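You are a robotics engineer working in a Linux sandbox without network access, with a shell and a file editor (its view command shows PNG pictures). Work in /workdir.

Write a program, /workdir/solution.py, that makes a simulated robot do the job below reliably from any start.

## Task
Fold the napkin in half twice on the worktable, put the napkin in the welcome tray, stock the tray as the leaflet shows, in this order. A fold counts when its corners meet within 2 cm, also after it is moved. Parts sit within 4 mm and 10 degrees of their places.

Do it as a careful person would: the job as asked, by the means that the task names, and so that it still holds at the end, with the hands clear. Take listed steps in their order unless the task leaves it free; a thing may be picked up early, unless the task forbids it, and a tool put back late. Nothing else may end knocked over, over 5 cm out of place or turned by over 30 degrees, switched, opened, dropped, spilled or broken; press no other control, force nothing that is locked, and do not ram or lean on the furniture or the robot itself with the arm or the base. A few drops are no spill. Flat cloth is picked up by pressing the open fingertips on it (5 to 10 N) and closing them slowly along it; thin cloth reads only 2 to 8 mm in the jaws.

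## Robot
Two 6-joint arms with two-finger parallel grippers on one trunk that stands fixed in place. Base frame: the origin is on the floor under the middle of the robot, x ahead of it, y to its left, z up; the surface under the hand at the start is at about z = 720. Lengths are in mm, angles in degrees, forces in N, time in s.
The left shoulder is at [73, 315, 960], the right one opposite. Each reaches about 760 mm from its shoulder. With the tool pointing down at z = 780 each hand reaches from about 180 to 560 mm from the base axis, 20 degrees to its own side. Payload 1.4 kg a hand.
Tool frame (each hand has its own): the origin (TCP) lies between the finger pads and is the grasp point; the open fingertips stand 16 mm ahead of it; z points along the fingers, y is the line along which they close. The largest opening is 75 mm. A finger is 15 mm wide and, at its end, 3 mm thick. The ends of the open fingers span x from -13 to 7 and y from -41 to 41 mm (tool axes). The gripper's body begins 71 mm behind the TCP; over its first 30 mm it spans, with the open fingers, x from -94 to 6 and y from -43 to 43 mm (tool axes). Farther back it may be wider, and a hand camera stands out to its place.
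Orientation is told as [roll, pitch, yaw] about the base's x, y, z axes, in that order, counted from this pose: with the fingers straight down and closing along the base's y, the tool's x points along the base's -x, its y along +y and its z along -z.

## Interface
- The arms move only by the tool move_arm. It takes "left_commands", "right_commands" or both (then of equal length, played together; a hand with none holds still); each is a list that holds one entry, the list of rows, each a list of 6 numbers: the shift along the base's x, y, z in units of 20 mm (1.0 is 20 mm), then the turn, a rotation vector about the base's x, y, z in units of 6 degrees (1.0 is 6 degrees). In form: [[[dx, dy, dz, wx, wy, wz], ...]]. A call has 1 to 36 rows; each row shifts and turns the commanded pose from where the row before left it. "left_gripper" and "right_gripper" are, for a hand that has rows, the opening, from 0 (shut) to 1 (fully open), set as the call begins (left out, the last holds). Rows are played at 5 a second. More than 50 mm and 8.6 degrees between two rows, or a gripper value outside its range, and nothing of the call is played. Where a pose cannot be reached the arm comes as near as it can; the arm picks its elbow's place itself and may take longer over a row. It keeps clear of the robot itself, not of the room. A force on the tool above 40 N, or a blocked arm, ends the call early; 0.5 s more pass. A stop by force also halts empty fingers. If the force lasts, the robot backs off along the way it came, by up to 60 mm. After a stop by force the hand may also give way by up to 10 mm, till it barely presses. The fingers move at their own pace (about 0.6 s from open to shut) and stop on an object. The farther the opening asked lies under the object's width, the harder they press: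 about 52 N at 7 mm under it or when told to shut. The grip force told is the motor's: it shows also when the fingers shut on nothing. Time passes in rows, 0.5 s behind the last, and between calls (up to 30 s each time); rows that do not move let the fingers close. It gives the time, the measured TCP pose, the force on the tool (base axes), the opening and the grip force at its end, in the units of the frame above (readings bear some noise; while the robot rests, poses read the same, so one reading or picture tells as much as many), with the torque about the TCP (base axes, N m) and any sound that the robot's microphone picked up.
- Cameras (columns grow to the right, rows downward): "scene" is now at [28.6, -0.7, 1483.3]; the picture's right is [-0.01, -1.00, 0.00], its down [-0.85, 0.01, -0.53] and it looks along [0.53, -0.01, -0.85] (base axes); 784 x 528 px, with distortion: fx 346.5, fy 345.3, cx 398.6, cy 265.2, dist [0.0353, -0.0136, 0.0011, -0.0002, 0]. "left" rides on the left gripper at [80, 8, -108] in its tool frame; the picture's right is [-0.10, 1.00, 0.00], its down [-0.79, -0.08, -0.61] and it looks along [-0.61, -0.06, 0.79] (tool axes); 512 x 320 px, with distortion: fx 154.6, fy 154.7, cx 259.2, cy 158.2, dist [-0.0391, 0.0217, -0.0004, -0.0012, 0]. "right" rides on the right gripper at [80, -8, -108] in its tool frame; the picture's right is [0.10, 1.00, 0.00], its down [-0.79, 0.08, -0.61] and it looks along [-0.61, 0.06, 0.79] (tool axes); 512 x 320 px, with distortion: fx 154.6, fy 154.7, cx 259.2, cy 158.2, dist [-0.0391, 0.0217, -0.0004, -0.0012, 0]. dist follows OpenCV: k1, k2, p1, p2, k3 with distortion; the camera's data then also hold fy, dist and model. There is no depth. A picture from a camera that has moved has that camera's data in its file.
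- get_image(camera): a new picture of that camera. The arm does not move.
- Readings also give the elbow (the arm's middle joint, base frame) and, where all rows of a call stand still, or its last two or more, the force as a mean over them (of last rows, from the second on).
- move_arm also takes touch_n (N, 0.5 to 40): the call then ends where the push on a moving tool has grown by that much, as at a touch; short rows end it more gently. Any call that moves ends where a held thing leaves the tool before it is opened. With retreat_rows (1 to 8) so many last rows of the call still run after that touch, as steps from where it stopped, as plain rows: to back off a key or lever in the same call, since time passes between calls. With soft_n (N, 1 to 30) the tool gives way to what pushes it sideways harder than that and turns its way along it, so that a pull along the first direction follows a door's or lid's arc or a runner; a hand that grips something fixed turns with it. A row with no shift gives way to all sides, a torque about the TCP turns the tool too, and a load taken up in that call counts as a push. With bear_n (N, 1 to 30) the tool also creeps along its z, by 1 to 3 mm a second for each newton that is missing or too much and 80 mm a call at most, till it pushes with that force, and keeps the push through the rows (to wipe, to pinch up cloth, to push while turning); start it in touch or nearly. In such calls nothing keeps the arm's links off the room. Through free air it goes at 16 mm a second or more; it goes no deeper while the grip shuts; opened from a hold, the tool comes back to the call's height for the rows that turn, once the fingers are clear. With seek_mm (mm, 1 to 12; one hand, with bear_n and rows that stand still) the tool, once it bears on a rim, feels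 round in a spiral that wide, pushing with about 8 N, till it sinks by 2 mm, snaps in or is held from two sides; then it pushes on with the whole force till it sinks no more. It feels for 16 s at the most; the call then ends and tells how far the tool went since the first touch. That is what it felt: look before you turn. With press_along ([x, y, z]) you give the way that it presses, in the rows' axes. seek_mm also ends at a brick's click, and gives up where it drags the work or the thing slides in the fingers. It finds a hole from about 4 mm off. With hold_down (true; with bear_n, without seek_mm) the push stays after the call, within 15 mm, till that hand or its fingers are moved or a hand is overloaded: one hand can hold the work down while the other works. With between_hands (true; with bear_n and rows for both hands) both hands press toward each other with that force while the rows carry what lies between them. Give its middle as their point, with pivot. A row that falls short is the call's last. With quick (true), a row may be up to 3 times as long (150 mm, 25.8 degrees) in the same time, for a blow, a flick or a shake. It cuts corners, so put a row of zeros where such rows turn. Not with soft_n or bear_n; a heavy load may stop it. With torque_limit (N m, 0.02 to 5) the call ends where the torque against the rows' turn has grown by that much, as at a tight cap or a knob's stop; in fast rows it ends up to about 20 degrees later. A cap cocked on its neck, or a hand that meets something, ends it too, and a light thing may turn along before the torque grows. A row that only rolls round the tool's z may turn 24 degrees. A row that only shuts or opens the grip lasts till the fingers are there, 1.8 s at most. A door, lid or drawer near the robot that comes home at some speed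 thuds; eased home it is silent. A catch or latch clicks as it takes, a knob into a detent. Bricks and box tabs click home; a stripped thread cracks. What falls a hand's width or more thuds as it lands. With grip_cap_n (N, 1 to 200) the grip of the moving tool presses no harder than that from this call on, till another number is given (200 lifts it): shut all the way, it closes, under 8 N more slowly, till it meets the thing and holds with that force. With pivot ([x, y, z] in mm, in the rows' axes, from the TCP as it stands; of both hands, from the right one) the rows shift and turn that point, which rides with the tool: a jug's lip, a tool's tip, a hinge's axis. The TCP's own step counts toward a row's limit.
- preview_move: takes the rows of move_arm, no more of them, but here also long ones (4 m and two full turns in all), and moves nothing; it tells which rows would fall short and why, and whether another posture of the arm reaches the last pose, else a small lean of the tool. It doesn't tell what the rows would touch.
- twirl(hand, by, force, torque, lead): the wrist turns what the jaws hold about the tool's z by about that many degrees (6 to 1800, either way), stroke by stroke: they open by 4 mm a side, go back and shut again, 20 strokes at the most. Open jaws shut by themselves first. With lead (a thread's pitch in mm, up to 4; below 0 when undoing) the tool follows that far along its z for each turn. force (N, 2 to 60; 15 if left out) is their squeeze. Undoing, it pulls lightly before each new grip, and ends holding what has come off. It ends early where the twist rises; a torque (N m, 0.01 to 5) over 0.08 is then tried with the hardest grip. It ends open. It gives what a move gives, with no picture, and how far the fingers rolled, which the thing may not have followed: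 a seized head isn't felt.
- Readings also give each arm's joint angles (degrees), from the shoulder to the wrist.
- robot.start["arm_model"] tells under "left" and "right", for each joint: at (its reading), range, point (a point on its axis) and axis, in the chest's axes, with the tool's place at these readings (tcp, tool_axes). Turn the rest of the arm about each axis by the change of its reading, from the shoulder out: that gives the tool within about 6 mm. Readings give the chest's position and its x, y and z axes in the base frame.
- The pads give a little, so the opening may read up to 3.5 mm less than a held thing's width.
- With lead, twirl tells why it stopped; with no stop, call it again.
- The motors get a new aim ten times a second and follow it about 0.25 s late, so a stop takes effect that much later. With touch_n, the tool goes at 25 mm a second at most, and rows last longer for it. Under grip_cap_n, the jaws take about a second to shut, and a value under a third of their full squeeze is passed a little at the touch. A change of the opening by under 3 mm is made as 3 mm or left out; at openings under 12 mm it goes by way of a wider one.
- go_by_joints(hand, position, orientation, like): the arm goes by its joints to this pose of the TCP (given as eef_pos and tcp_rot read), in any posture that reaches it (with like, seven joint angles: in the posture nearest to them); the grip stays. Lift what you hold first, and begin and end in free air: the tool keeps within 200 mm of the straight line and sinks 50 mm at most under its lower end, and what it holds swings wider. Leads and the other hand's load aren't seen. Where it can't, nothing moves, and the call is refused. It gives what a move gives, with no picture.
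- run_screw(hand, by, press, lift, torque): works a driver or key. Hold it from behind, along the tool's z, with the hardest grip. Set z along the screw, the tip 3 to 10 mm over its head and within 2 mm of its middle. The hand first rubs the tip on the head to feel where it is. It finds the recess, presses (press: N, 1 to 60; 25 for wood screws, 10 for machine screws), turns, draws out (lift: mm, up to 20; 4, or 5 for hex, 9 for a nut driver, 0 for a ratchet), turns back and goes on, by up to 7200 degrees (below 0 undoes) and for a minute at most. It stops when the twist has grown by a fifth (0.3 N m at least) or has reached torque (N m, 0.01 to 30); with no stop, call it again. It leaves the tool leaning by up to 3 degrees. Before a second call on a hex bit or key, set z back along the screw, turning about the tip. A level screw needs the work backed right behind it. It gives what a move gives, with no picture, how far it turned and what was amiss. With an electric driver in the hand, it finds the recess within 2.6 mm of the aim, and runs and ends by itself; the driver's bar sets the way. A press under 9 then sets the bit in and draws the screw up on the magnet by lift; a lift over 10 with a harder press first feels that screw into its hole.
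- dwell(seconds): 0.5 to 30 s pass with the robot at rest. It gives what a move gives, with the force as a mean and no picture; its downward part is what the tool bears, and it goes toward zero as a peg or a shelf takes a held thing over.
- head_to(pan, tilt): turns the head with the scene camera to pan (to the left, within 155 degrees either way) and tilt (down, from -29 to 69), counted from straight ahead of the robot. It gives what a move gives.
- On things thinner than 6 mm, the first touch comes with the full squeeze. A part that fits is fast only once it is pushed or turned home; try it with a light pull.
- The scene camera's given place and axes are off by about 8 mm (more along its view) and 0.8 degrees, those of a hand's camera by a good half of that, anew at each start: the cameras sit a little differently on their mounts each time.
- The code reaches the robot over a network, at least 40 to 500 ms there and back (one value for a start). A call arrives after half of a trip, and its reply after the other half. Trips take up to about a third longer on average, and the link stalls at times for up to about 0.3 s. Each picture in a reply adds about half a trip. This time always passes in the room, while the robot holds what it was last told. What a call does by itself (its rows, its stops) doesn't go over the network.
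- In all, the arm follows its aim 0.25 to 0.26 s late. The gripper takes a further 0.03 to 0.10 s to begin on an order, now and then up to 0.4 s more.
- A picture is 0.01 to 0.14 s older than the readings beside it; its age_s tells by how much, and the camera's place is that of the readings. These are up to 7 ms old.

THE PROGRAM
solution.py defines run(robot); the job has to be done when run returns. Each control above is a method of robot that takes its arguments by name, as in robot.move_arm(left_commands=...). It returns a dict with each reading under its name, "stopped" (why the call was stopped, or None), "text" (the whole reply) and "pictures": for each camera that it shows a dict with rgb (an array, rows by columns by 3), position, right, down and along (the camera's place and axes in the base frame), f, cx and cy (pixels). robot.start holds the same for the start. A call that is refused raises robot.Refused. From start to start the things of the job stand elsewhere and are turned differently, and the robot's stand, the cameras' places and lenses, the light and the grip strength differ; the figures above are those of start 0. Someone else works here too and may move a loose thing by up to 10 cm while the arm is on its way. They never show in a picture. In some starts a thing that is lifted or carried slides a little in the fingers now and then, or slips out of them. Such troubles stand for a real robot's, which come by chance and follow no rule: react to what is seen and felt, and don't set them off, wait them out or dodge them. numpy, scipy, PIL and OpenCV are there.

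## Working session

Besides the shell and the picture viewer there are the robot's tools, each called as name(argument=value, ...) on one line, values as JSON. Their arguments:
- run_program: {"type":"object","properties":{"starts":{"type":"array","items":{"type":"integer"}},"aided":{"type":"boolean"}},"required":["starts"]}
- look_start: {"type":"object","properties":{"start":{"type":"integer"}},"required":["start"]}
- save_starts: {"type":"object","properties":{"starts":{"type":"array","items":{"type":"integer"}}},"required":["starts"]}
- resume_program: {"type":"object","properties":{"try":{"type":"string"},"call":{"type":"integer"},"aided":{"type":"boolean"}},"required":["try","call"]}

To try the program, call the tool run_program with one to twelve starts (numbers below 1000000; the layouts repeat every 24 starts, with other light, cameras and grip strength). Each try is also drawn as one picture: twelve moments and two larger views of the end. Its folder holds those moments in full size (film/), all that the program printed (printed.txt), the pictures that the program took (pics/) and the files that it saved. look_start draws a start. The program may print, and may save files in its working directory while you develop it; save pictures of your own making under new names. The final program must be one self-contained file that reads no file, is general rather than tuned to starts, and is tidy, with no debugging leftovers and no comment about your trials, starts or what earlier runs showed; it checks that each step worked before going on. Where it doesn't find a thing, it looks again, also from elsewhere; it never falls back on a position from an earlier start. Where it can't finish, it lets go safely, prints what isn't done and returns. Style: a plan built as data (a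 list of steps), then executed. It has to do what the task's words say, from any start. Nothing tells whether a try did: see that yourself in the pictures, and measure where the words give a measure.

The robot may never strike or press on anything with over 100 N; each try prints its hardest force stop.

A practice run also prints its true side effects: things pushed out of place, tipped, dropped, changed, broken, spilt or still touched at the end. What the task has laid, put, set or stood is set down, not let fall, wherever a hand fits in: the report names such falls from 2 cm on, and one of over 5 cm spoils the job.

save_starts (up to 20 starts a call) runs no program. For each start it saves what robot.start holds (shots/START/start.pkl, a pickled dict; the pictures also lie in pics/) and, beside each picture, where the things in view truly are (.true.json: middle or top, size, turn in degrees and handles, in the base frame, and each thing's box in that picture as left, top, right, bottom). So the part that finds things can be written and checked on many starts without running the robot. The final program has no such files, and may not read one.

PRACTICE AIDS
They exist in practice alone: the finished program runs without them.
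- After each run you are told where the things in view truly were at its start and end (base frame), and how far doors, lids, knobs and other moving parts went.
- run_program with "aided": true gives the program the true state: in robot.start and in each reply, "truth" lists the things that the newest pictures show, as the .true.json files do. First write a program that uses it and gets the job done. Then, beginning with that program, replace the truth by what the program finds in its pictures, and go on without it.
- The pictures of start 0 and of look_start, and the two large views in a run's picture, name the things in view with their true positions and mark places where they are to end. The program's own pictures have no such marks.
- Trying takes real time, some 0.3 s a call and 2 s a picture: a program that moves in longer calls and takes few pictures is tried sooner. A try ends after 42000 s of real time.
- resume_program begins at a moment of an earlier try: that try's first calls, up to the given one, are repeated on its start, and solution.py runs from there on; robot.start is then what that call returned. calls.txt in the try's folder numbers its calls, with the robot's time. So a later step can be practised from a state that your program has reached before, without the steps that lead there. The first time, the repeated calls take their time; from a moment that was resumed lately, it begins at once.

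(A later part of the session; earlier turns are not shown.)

```bash
cd /workdir/dev; wc -l src/*.py; cat src/a_geometry.py
```

```text
   221 src/a_geometry.py
   160 src/b_table.py
   356 src/c_arms.py
    48 src/d_room.py
   278 src/e_models.py
   240 src/f_things.py
   164 src/g_cloth.py
   127 src/k_hands.py
   481 src/m_napkin.py
  2075 total
"""Folds the napkin twice, lays it in the welcome tray and stocks the tray as the leaflet shows.

Lengths are in mm. A pose is a pair (position, rotation matrix). The head camera, levelled on the
table's edges, gives a map of the table top. Hand pictures are matched to that map, which tells
where the soft arms truly are; all work is done in the frame of that map.
"""
import cmath
import copy
import functools
import itertools
import math
from dataclasses import dataclass, field, replace

import cv2
import numpy as np
from scipy import ndimage
from scipy.optimize import least_squares, minimize
from scipy.spatial.transform import Rotation

# ---------------------------------------------------------------- geometry

X, Y, Z = np.eye(3)
DOWN = np.diag([-1.0, 1.0, -1.0])
JOINTS = [0, 1, 3, 4, 5, 6]


class Trouble(Exception):
    """A step did not work out."""


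def first(candidates, complaint):
    """The first candidate that is not None."""
    for candidate in candidates:
        if candidate is not None:
            return candidate
    raise Trouble(complaint)


def norm(v):
    return math.sqrt(np.vdot(v, v))


def clamp(value, low=-1.0, high=1.0):
    return min(max(value, low), high)


def unit(v):
    v = np.asarray(v, float)
    return v / max(norm(v), 1e-9)


def flat(v):
    return np.array([v[0], v[1], 0.0])


def at_height(p, z):
    return np.array([p[0], p[1], z], float)


def heading(degrees):
    return np.array([np.cos(np.radians(degrees)), np.sin(np.radians(degrees)), 0.0])


def bearing(v):
    return float(np.degrees(np.arctan2(v[1], v[0])))


def wrap(degrees, period=360.0):
    return (degrees + period / 2) % period - period / 2


def turn(vector):
    return cv2.Rodrigues(np.asarray(vector, float))[0]


def turn_of(R):
    return Rotation.from_matrix(R).as_rotvec()


def angle_between(R, S):
    return float(np.degrees(np.arccos(np.clip((np.trace(R.T @ S) - 1) / 2, -1, 1))))


def tool(yaw, lean=0.0, roll=0.0):
    """Fingers down, the camera behind them as seen along `yaw`, the tips leaning ahead by `lean`."""
    return turn(math.radians(yaw) * Z) @ turn(-math.radians(lean) * Y) @ turn(math.radians(roll) * X) @ DOWN


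def blend(a, b, t):
    return a[0] + t * (b[0] - a[0]), turn(t * turn_of(b[1] @ a[1].T)) @ a[1]


def shifted(pose, by):
    return pose[0] + by, pose[1]


class Chain:
    """An arm's kinematics: a swing, three joints in an upright plane, a bend and a roll."""

    def __init__(self, model, chest):
        P = np.array(model['point'], float)[JOINTS] + chest
        A = np.array([unit(a) for a in np.array(model['axis'], float)[JOINTS]])
        p = np.array(model['tcp'], float) + chest
        R = Rotation.from_matrix(np.array(model['tool_axes']).T).as_matrix()
        for i, a in enumerate(np.radians(model['at'])[JOINTS]):
            back = turn(-a * A[i])
            P[i + 1:] = P[i] + (P[i + 1:] - P[i]) @ back.T
            A[i + 1:] = A[i + 1:] @ back.T
            p, R = P[i] + back @ (p - P[i]), back @ R
        P[1:, 1] = P[0, 1]
        P[5, 2] = P[4, 2]
        self.P, self.A, self.p, self.R = P, np.round(A), p, R
        self.links = [complex(b[2] - a[2], b[0] - a[0]) for a, b in ((P[1], P[2]), (P[2], P[3]), (P[3], P[5]))]
        self.low, self.high = np.radians(np.array(model['range'])[JOINTS]).T
        self.base = flat(P[0])

    def frames(self, q):
        """The tool's pose, and a point and the axis of each joint."""
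        R, t = np.eye(3), np.zeros(3)
        P, A = np.zeros((6, 3)), np.zeros((6, 3))
        for i in range(6):
            P[i], A[i] = R @ self.P[i] + t, R @ self.A[i]
            R = R @ turn(q[i] * self.A[i])
            t = P[i] - R @ self.P[i]
        return R @ self.p + t, R @ self.R, P, A

    def pose(self, q):
        return self.frames(q)[:2]

    def solve(self, pose, margin=2.0):
        """Joint angles for a pose, `margin` degrees inside their ranges (the elbow thrice that); None if there are none."""
        R = pose[1] @ self.R.T
        wrist = pose[0] + R @ (self.P[5] - self.p)
        swing = math.atan2(wrist[1] - self.base[1], wrist[0] - self.base[0])
        M = turn(-swing * Z) @ R
        s = self.A[4][0]
        pitch, bend, roll = math.atan2(s * M[0, 1], s * M[2, 1]), math.acos(clamp(M[1, 1])), math.atan2(s * M[1, 0], -s * M[1, 2])
        upper, fore, hand = self.links
        aim = complex(wrist[2] - self.P[1][2], math.hypot(*(wrist - self.base)[:2]) + self.base[0] - self.P[1][0])
        aim -= hand * cmath.exp(1j * pitch)
        cosine = (abs(aim) ** 2 - abs(upper) ** 2 - abs(fore) ** 2) / (2 * abs(upper * fore))
        elbow = math.acos(clamp(cosine)) - cmath.phase(fore / upper)
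        shoulder = cmath.phase(aim / (upper + fore * cmath.exp(1j * elbow)))
        q = np.array([swing * self.A[0][2], shoulder, elbow, math.remainder(pitch - shoulder - elbow, math.tau), bend, roll])
        room = math.radians(margin)
        inside = (q >= self.low + room).all() and (q <= self.high - room).all() and elbow >= self.low[2] + 3 * room
        return q if inside and abs(cosine) < 1 else None


class View:
    """A picture with its camera."""

    def __init__(self, picture):
        self.rgb = picture['rgb']
        self.p = np.array(picture['position'], float)
        axes = np.array([picture['right'], picture['down'], picture['along']], float)
        self.R = Rotation.from_matrix(axes.T).as_matrix()
        self.K = np.array([[picture['f'], 0, picture['cx']], [0, picture['fy'], picture['cy']], [0, 0, 1.0]])
        self.dist = np.array(picture['dist'], float)

    def placed(self, p, R):
        view = copy.copy(self)
        view.p, view.R = p, R
        return view

    def moved(self, shift, spin=np.zeros(3)):
        return self.placed(self.p + shift, turn(spin) @ self.R)

    def project(self, points):
        c = (np.asarray(points, float) - self.p) @ self.R
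        z = np.maximum(c[..., 2], 1e-3)
        x, y = np.clip(c[..., 0] / z, -3, 3), np.clip(c[..., 1] / z, -3, 3)
        k1, k2, p1, p2 = self.dist[:4]
        r2 = np.minimum(x * x + y * y, 4.0)
        g = 1 + k1 * r2 + k2 * r2 * r2
        u = x * g + 2 * p1 * x * y + p2 * (r2 + 2 * x * x)
        v = y * g + p1 * (r2 + 2 * y * y) + 2 * p2 * x * y
        return np.stack([u * self.K[0, 0] + self.K[0, 2], v * self.K[1, 1] + self.K[1, 2]], -1)

    def rays(self, uv):
        uv = np.asarray(uv, float)
        n = cv2.undistortPointsIter(uv.reshape(-1, 1, 2), self.K, self.dist, None, None, (3, 20, 1e-6)).reshape(-1, 2)
        return (np.c_[n, np.ones(len(n))] @ self.R.T).reshape(uv.shape[:-1] + (3,))

    def on_plane(self, uv, z):
        d = self.rays(uv)
        return self.p + d * ((z - self.p[2]) / d[..., 2:])

    def shows(self, uv, pad=2):
        h, w = self.rgb.shape[:2]
        return (uv[..., 0] > pad) & (uv[..., 0] < w - 1 - pad) & (uv[..., 1] > pad) & (uv[..., 1] < h - 1 - pad)


def sample(image, uv):
    grid = uv.astype(np.float32) if uv.ndim == 3 else uv.astype(np.float32).reshape(1, -1, 2)
    out = cv2.remap(image, grid[..., 0], grid[..., 1], cv2.INTER_LINEAR, borderMode=cv2.BORDER_REPLICATE)
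    return out.reshape(uv.shape[:-1] + image.shape[2:])


def blur(image, sigma):
    return cv2.GaussianBlur(np.asarray(image, np.float32), (0, 0), sigma)


def local_mean(image, mask, sigma):
    return blur(image * mask, sigma) / (blur(mask, sigma) + 1e-6)


def logs(rgb):
    return np.log(rgb.astype(np.float32) + 8)


def disc(radius):
    return cv2.getStructuringElement(cv2.MORPH_ELLIPSE, (2 * radius + 1, 2 * radius + 1))


def grow(mask, radius):
    return cv2.dilate(mask.astype(np.uint8), disc(radius)) > 0


def shrink(mask, radius):
    return cv2.erode(mask.astype(np.uint8), disc(radius)) > 0
```

```bash
cd /workdir/dev; cat src/c_arms.py src/d_room.py
```

```text
# ---------------------------------------------------------------- the arms

FULL_OPENING = 75.0
TIP = 16.0
SHORT = 'a hand fell short of its way'
# A joint stops this far short of its command, held by friction.
SLACK = np.radians([0.33, 1.12, 0.88, 0.7, 0.56, 0.62])
# In small steps: how far it stops short after turning back, how far it slips on when it does not,
# and the scatter of both.
SLACK_BACK = np.radians([0.24, 1.04, 0.82, 0.62, 0.55, 0.55])
SLIP = np.radians([0.02, 0.03, 0.17, 0.14, 0.08, 0.15])
SCATTER_BACK = np.radians([0.11, 0.33, 0.28, 0.2, 0.14, 0.16])
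SCATTER_ON = np.radians([0.11, 0.15, 0.2, 0.2, 0.16, 0.15])
# How far a joint gives way, in radians for a newton millimetre.
GIVE = np.radians([0.72, 0.72, 0.72, 3.0, 3.2, 3.0]) / 1000
# The outlines of the two fingertips in the right hand's picture, in pixels from their apexes,
# and where such an apex is on the tool.
TIP_OUTLINES = [np.array([[-1, 4.3], [-3.2, 4.6], [-6.8, 8.1], [-17.2, 20], [-27.7, 28], [-1.1, 28], [-0.2, 20], [-0.2, 4.6]]),
                np.array([[1.3, 4.3], [-0.5, 4.6], [-1.8, 8.3], [-3.2, 12.3], [-3.6, 28], [23.3, 28], [15.3, 20], [3.1, 4.6]])]
TIP_APEXES = np.array([[8.4, -38.8, 17.8], [8.4, 38.8, 17.8]])
# Spheres (x, y, z, radius) in the tool's frame: a shut finger, and the rest of the hand with its camera.
FINGER = np.array([[x, r, z, r] for z, back, r in ((14, 2, 2), (7, -8, 2.3), (0, -14, 2.8), (-10, -22, 3.5), (-20, -29, 4.5),
                                                  (-32, -38, 6), (-46, -58, 8), (-60, -80, 11))
                   for x in np.linspace(back, 7 - r, int((7 - back) / (2 * r + 3)) + 2)])
HAND = np.array([[x, y, -87, 17] for x in (-78, -44, -10) for y in (-28, 0, 28)]
                + [[-44, 0, -125, 40], [-66, 0, -166, 42], [-22, 0, -166, 42], [-44, 0, -205, 45]]
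                + [[25, 0, -135, 12], [55, 0, -125, 12], [86, 0, -116, 21]])


def find_tip(image, outline, expected):
    """The pixel of a fingertip's apex, dark before a bright ground, and how well it matches."""
    apex = np.array([27 if outline[:, 0].mean() < 0 else 16, 4])
    shape = np.zeros((30 * 8, 44 * 8), np.uint8)
    cv2.fillPoly(shape, [np.round((outline + apex + 0.5) * 8 - 0.5).astype(np.int32)], 255)
    shape = blur(cv2.resize(shape, (44, 30), interpolation=cv2.INTER_AREA), 0.9)
    u, v = np.round(expected - apex - 14).astype(int)
    score = cv2.matchTemplate(-np.clip(image[v:v + 58, u:u + 72], 70, 160), shape, cv2.TM_CCOEFF_NORMED)
    _, top, _, at = cv2.minMaxLoc(cv2.resize(score, None, fx=10, fy=10, interpolation=cv2.INTER_CUBIC))
    return np.array([u, v]) + apex + (np.array(at) - 4.5) / 10, top


class Arm:
    """One arm: its readings, and what the pictures have taught about where it truly is."""

    def __init__(self, name, start):
        self.name, self.side = name, (1 if name == 'left' else -1)
        self.chain = Chain(start['arm_model'][name], np.array(start['chest position']))
        self.update(start)
        self.lag = np.zeros(6)
        camera = View(start['pictures'][name])
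        p, R = self.read
        self.camera = camera.placed(R.T @ (camera.p - p), R.T @ camera.R)
        self.mount = np.zeros(3)
        self.backdrops, self.tips = [], [(None, 0.0)] * 2
        self.fixes = []
        self.weights = None

    def update(self, reply):
        roll, pitch, yaw = reply[self.name + '_tcp_rot']
        self.read = np.array(reply[self.name + '_eef_pos'], float), tool(yaw, -pitch, roll)
        q = np.radians(reply[self.name + '_joint angles'])[JOINTS]
        exact = self.chain.solve(self.read, -3)
        self.q = exact if exact is not None and np.abs(exact - q).max() < 0.01 else q
        self.opening = reply[self.name + '_opening']
        self.squeeze = reply[self.name + '_finger_force']
        self.force = np.array(reply[self.name + '_contact_force'], float)

    def fit_mount(self, rgb):
        """Shifts the camera on the tool so that the open fingertips are where its pictures show them."""
        self.backdrops.append(rgb[..., 0].astype(np.float32))
        images = self.backdrops[-1], np.percentile(self.backdrops, 85, axis=0).astype(np.float32)
        outlines = TIP_OUTLINES if self.side < 0 else [o * [-1, 1] for o in TIP_OUTLINES[::-1]]
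        for i, expected in enumerate(self.camera.project(TIP_APEXES)):
            found = [find_tip(image, outlines[i], expected) for image in images]
            self.tips[i] = max(found + [self.tips[i]], key=lambda tip: tip[1])
        if self.tip_match > 0.8:
            tips = np.array([uv for uv, _ in self.tips])
            self.mount = least_squares(lambda m: np.r_[(self.camera.moved(m).project(TIP_APEXES) - tips).ravel() / 0.3, m / 5],
                                       np.zeros(3)).x
            self.weights = None

    @property
    def tip_match(self):
        return min(match for _, match in self.tips)

    def _features(self, pose):
        return np.concatenate([pose[0] / 220, pose[1][:, 2] / 0.9, pose[1][:, 0] / 2.0])

    def _plane(self, pose):
        return turn(np.radians(bearing(pose[0] - self.chain.base)) * Z)

    @staticmethod
    def _kernel(a, b):
        d = ((a[:, None] - b[None]) ** 2).sum(-1)
        parts = np.stack([np.ones_like(d), np.exp(-d / 2), np.exp(-d / 0.08)])
        spread = np.array([[6, 7, 0.8]] * 3 + [np.radians([3.5, 1.0, 0.12])] * 3)
        return np.tensordot(spread ** 2, parts, 1)

    def _learn(self):
        """Gaussian-process regression of the true pose's offset from the read one."""
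        fixes, offsets, noise = self.fixes[-80:], [], []
        for age, (read, seen, spread) in enumerate(fixes[::-1]):
            R = seen.R @ self.camera.R.T
            lever = -R @ (self.camera.p + self.mount)
            S = self._plane(read).T
            offsets.append(np.r_[S @ (seen.p + lever - read[0]), S @ turn_of(R @ read[1].T)])
            T = np.block([[S, S @ np.cross(np.eye(3), lever).T], [np.zeros((3, 3)), S]])
            stale = np.r_[[1.0] * 3, np.radians([0.15] * 3)] * min(age, 1)
            noise.append(np.diag(T @ spread @ T.T) * (1 if age else 0.3) + stale ** 2)
        self.places = np.array([self._features(read) for read, _, _ in fixes[::-1]])
        K = self._kernel(self.places, self.places)
        self.weights = np.array([np.linalg.solve(K[k] + np.diag(np.array(noise)[:, k]), np.array(offsets)[:, k])
                                 for k in range(6)])

    def _offset(self, read):
        if not self.fixes:
            return np.zeros(3), np.eye(3)
        if self.weights is None:
            self._learn()
        e = (self._kernel(self._features(read)[None], self.places)[:, 0] * self.weights).sum(1)
        S = self._plane(read)
        return S @ e[:3], turn(S @ e[3:])

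    def to_true(self, read):
        shift, spin = self._offset(read)
        return read[0] + shift, spin @ read[1]

    def to_read(self, pose):
        read = pose
        for _ in range(3):
            shift, spin = self._offset(read)
            read = pose[0] - shift, spin.T @ pose[1]
        return read

    @property
    def pose(self):
        return self.to_true(self.read)

    def joints(self, pose, margin=3.0):
        return self.chain.solve(self.to_read(pose), margin)

    def view_from(self, pose, view):
        return view.placed(pose[0] + pose[1] @ (self.camera.p + self.mount), pose[1] @ self.camera.R)

    def shape(self, q, opening):
        """Spheres that fill the hand and the forearm: their middles and radii."""
        read_p, read_R, P, A = self.chain.frames(q)
        p, R = self.to_true((read_p, read_R))
        fingers = FINGER + [0, opening / 2, 0, 0]
        hand = np.vstack([fingers, fingers * [1, -1, 1, 1], HAND])
        bend = P[3] + 0.73 * turn(0.24 * A[2]) @ (P[2] - P[3])
        links = [*np.linspace(P[3], bend, 5), (bend + P[2]) / 2, P[2], P[4], P[4] + 30 * unit(P[4] - P[5])]
        return np.vstack([p + hand[:, :3] @ R.T, links]), np.r_[hand[:, 3], 45, 40, 40, 40, 50, 50, 50, 36, 36]

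    def own_pixels(self):
        """Where the hand shows in its camera's picture."""
        camera, fingers = self.camera.moved(self.mount), FINGER + [0, self.opening / 2, 0, 0]
        mask = np.zeros(camera.rgb.shape[:2], np.uint8)
        for spheres in (fingers, fingers * [1, -1, 1, 1], HAND[:9]):
            points = spheres[:, None, :3] + spheres[:, None, 3:] * np.vstack([np.eye(3), -np.eye(3)])
            cv2.fillConvexPoly(mask, cv2.convexHull(np.round(camera.project(points.reshape(-1, 3))).astype(np.int32)), 1)
        return mask > 0

    def along_line(self, *poses):
        """The joints' track for straight moves through the poses."""
        track, a = [self.q], self.pose
        for b in poses:
            n = int(max(norm(b[0] - a[0]) / 20, angle_between(a[1], b[1]) / 6)) + 1
            for t in np.arange(1, n + 1) / n:
                q = self.joints(blend(a, b, t), 4.0 if t < 1 else 1.0)
                if q is not None:
                    track.extend(np.linspace(track[-1], q, int(np.abs(q - track[-1]).max() / 0.2) + 2)[1:])
            if q is None:
                raise Trouble(f'the {self.name} hand cannot reach {b[0].round()}')
            a = b
        return np.array(track)

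    def along_joints(self, *stops):
        """The joints' track for even turns through the given joint angles."""
        track = [self.q]
        for q in stops:
            track.extend(np.linspace(track[-1], q, int(np.abs(q - track[-1]).max() / 0.08) + 2)[1:])
        return np.array(track)

    def effort(self, track, pace):
        """For each point of a track, the rows that it takes to get there."""
        poses = [self.chain.pose(q) for q in track]
        steps = [max(norm(b[0] - a[0]) / pace, angle_between(a[1], b[1]) / min(6.0, 0.3 * pace), 1e-6)
                 for a, b in zip(poses, poses[1:])]
        return np.r_[0, np.cumsum(steps)]

    def commands(self, track, pressing, bear):
        """The joint commands that make the joints follow a track in spite of their friction, with the force `bear` on the way."""
        lead = self.lag if pressing else np.clip(self.lag - self.strain(track[0], bear), -1.35 * SLACK, 1.35 * SLACK)
        held, commands = track[0].copy(), [track[0] + self.lag]
        for q in track[1:]:
            moving = np.abs(q - held) > np.radians(0.04)
            way = np.sign(q - held)
            lead = np.where(moving & (way * lead < 0.7 * SLACK), way * SLACK, lead)
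            held = np.where(moving, q, held)
            commands.append(np.clip(q + lead + self.strain(q, bear), self.chain.low + 0.004, self.chain.high - 0.004))
        return np.array(commands)

    def strain(self, q, force):
        """How far the joint commands must lead for the tool to push with a force."""
        if force is None:
            return 0.0
        at, _, P, A = self.chain.frames(q)
        return GIVE * (np.cross(A, at - P) @ force)

    def fine_command(self, goal, stiffness):
        """The joint command for a last small correction. Only joints that do more good than harm take part."""
        p, R = self.to_read(goal)
        at, Rat, P, A = self.chain.frames(self.q)
        J = np.vstack([np.cross(A, at - P).T, A.T]) * stiffness[:, None]
        e = np.r_[p - at, turn_of(R @ Rat.T)] * stiffness
        choices = []
        for used in itertools.product((False, True), repeat=6):
            K = J * used
            step = np.linalg.solve(K.T @ K + 300 * np.eye(6), K.T @ e)
            onward = step * self.lag > 0.6 * SLACK_BACK * np.abs(step)
            scatter = K * np.where(onward, SCATTER_ON, SCATTER_BACK)
            choices.append((norm(e - K @ step) ** 2 + 0.7 * (scatter ** 2).sum(), step, onward))
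        _, step, onward = min(choices, key=lambda c: c[0])
        way = np.sign(step)
        back = way * (SLACK_BACK + 0.5 * np.clip(way * self.lag + SLACK_BACK, -0.006, 0.002))
        lead = np.where(onward, self.lag - way * np.minimum(SLIP, 0.5 * np.abs(step)), back)
        return self.q + step + np.where(step == 0, self.lag, lead)


def resampled(track, marks, at):
    return np.array([np.interp(at, marks, column) for column in track.T]).T


def rows_between(poses):
    return np.array([np.r_[(b[0] - a[0]) / 20, np.degrees(turn_of(b[1] @ a[1].T)) / 6] for a, b in zip(poses, poses[1:])])


class Body:
    """The robot: moves in true poses, and pictures with their true cameras."""

    def __init__(self, robot):
        self.robot = robot
        self.left, self.right = Arm('left', robot.start), Arm('right', robot.start)
        self.arms = (self.left, self.right)

    def call(self, control, **arguments):
        try:
            reply = getattr(self.robot, control)(**arguments)
        except self.robot.Refused as refusal:
            raise Trouble(f'{control} was refused: {refusal}')
        if 'left_eef_pos' in reply:
            for arm in self.arms:
                arm.update(reply)
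        return reply

    def picture(self, camera):
        return View(self.call('get_image', camera=camera)['pictures'][camera])

    def play(self, tracks, pace=35.0, rest=1, grips=None, push=None, bear=None, pressing=False, loaded=False, **options):
        """Plays joint tracks together, at about `pace` mm a row. Returns why they ended early, if they did.

        The forces in `push` are built up in the rows of `rest`. With `pressing` a push that the hands already exert is kept.
        `loaded` hands may be held back by what they touch.
        """
        efforts = {arm: arm.effort(track, pace) for arm, track in tracks.items()}
        n = int(np.ceil(1.2 * max(e[-1] for e in efforts.values())))
        t = np.linspace(0, 1, n + 1)
        t = np.r_[t - 0.1 * np.sin(2 * np.pi * t) * min(1, 6 / n), np.ones(rest)]
        paths = {arm: resampled(track, efforts[arm], t * efforts[arm][-1]) for arm, track in tracks.items()}
        commands = {arm: arm.commands(path, pressing, bear) for arm, path in paths.items()}
        if push is not None:
            for arm, c in commands.items():
                c[-rest:] += np.linspace(0, 1, rest + 1)[1:, None] * arm.strain(tracks[arm][-1], push[arm])
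        while True:
            rows = {arm: rows_between([arm.chain.pose(q) for q in c]) for arm, c in commands.items()}
            too_long = np.flatnonzero(np.any([(np.linalg.norm(r[:, :3], axis=1) > 2.4) | (np.linalg.norm(r[:, 3:], axis=1) > 1.4)
                                              for r in rows.values()], axis=0))
            if not len(too_long):
                break
            commands = {arm: np.insert(c, too_long + 1, (c[too_long] + c[too_long + 1]) / 2, axis=0) for arm, c in commands.items()}
        count = len(next(iter(rows.values())))
        for part in np.array_split(np.arange(count), (count + 35) // 36):
            arguments = {arm.name + '_commands': [r[part].tolist()] for arm, r in rows.items()}
            arguments.update({arm.name + '_gripper': float(np.clip(g / FULL_OPENING, 0, 1)) for arm, g in (grips or {}).items()})
            reply = self.call('move_arm', **arguments, **options)
            if reply['stopped'] or 'out of reach' in reply['text']:
                for arm in tracks:
                    arm.lag = np.zeros(6)
                return reply['stopped'] or SHORT
        for arm in tracks:
            arm.lag = commands[arm][-1] - arm.q
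            if not pressing and not loaded and bear is None:
                steps = np.diff(paths[arm][max(n - 4, 0):n + 1], axis=0)
                last = steps.sum(0)
                sure = (np.abs(last) > np.radians(1.0)) & (np.abs(steps).sum(0) < 1.01 * np.abs(last))
                give = np.radians(0.3)
                middle, half = np.where(sure, np.sign(last) * SLACK, 0), np.where(sure, give, SLACK + give)
                arm.lag = np.clip(arm.lag, middle - half, middle + half)
        return None

    def follow(self, tracks, **options):
        """Plays joint tracks that have to run to about their end."""
        why = self.play(tracks, **options)
        if why and (why != SHORT or any(norm(arm.chain.pose(track[-1])[0] - arm.read[0]) > 25 for arm, track in tracks.items())):
            raise Trouble(why)

    def move(self, ways, **options):
        """Straight moves through poses, for one arm or both."""
        self.follow({arm: arm.along_line(*poses) for arm, poses in ways.items()}, **options)

    def settle(self, goals, within=1.0, rounds=4, upright=0.5, degrees=1.5):
        """Small moves until the hands are at their goals. `upright` weighs errors in height."""
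        stiffness = np.r_[1, 1, upright, [np.degrees(within / degrees)] * 3]
        for _ in range(rounds):
            errors = {arm: np.r_[goal[0] - arm.pose[0], turn_of(goal[1] @ arm.pose[1].T)] * stiffness
                      for arm, goal in goals.items()}
            commands = {arm: arm.fine_command(goals[arm], stiffness) for arm, e in errors.items()
                        if max(norm(e[:3]), norm(e[3:])) > within}
            arguments = {}
            for arm, command in commands.items():
                path = np.linspace(arm.q + arm.lag, command, 3)
                if np.abs(path[-1] - path[0]).max() > 1e-4:
                    rows = rows_between([arm.chain.pose(q) for q in path[[0, 1, 2, 2]]])
                    arguments[arm.name + '_commands'] = [rows.tolist()]
            if not arguments:
                return
            stopped = self.call('move_arm', **arguments)['stopped']
            for arm, command in commands.items():
                arm.lag = np.zeros(6) if stopped else np.clip(command - arm.q, -2 * SLACK, 2 * SLACK)

    def grip(self, openings, rows=2, **options):
        arguments = {}
        for arm, opening in openings.items():
            arguments[arm.name + '_commands'] = [[[0.0] * 6] * rows]
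            arguments[arm.name + '_gripper'] = float(np.clip(opening / FULL_OPENING, 0, 1))
        return self.call('move_arm', **arguments, **options)

    def look(self, arm, table, covered):
        """A hand's picture with its true camera. Its match with the map teaches the arm where it is."""
        given = self.picture(arm.name)
        R = given.R @ arm.camera.R.T
        read = given.p - R @ arm.camera.p, R
        if arm.opening > FULL_OPENING - 0.5 and len(arm.backdrops) < 16:
            arm.fit_mount(given.rgb)
        guess = arm.view_from(arm.to_true(read), given)
        settled = len(arm.fixes) > 2
        view, fit, spread = table.locate(guess, covered, not arm.fixes)
        if arm.fixes and fit < 0.6 and not settled:
            view, fit, spread = table.locate(guess, covered, True)
        close = norm(view.p - guess.p) < 25 and angle_between(view.R, guess.R) < 3
        self.last_fit = fit, view, guess, spread
        if fit > 0.62 and (close or not settled or fit > 0.8):
            arm.fixes.append((read, view, spread * (0.3 / (1.1 - fit)) ** -2))
            arm.weights = None
        return arm.view_from(arm.to_true(read), given)
# ---------------------------------------------------------------- solids and clearances


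@dataclass
class Solid:
    """A box, or a cylinder along its own z."""
    centre: np.ndarray
    axes: np.ndarray
    half: np.ndarray
    round: bool = False

    def distance(self, points):
        c = np.abs((points - self.centre) @ self.axes)
        d = np.stack([np.hypot(c[..., 0], c[..., 1]), c[..., 2]], -1) - self.half[1:] if self.round else c - self.half
        return np.linalg.norm(np.maximum(d, 0), axis=-1) + np.minimum(d.max(-1), 0)

    def corners(self):
        return self.centre + (np.array(list(itertools.product((-1, 1), repeat=3))) * self.half) @ self.axes.T


def block(low, high):
    return Solid((np.array(low) + high) / 2, np.eye(3), (np.array(high) - low) / 2)


def furniture(table):
    """The robot's platform and the cabinets beside the table."""
    (near, right), (_, left) = table.low, table.high
    return [block([-300, -430, 600], [186, 430, 872]),
            block([near + 280, left, 600], [1500, 1500, 865]), block([near + 280, -1500, 600], [1500, right, 865])]


def clearance(spheres, solids):
    middles, radii = spheres
    return min([(solid.distance(middles) - radii).min() for solid in solids], default=1e3)


def gap_between(a, b):
    return (np.linalg.norm(a[0][:, None] - b[0][None], axis=-1) - a[1][:, None] - b[1][None]).min()


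def hidden(eye, table, solids):
    """The cells of the map that solids hide from a point above."""
    mask = np.zeros(table.known.shape, np.uint8)
    for solid in solids:
        d = solid.corners() - eye
        cells = ((eye + d * (TABLE_Z - eye[2]) / d[:, 2:])[:, :2] - table.low) / CELL
        cv2.fillConvexPoly(mask, cv2.convexHull(np.round(cells[:, ::-1]).astype(np.int32)), 1)
    return mask > 0
```

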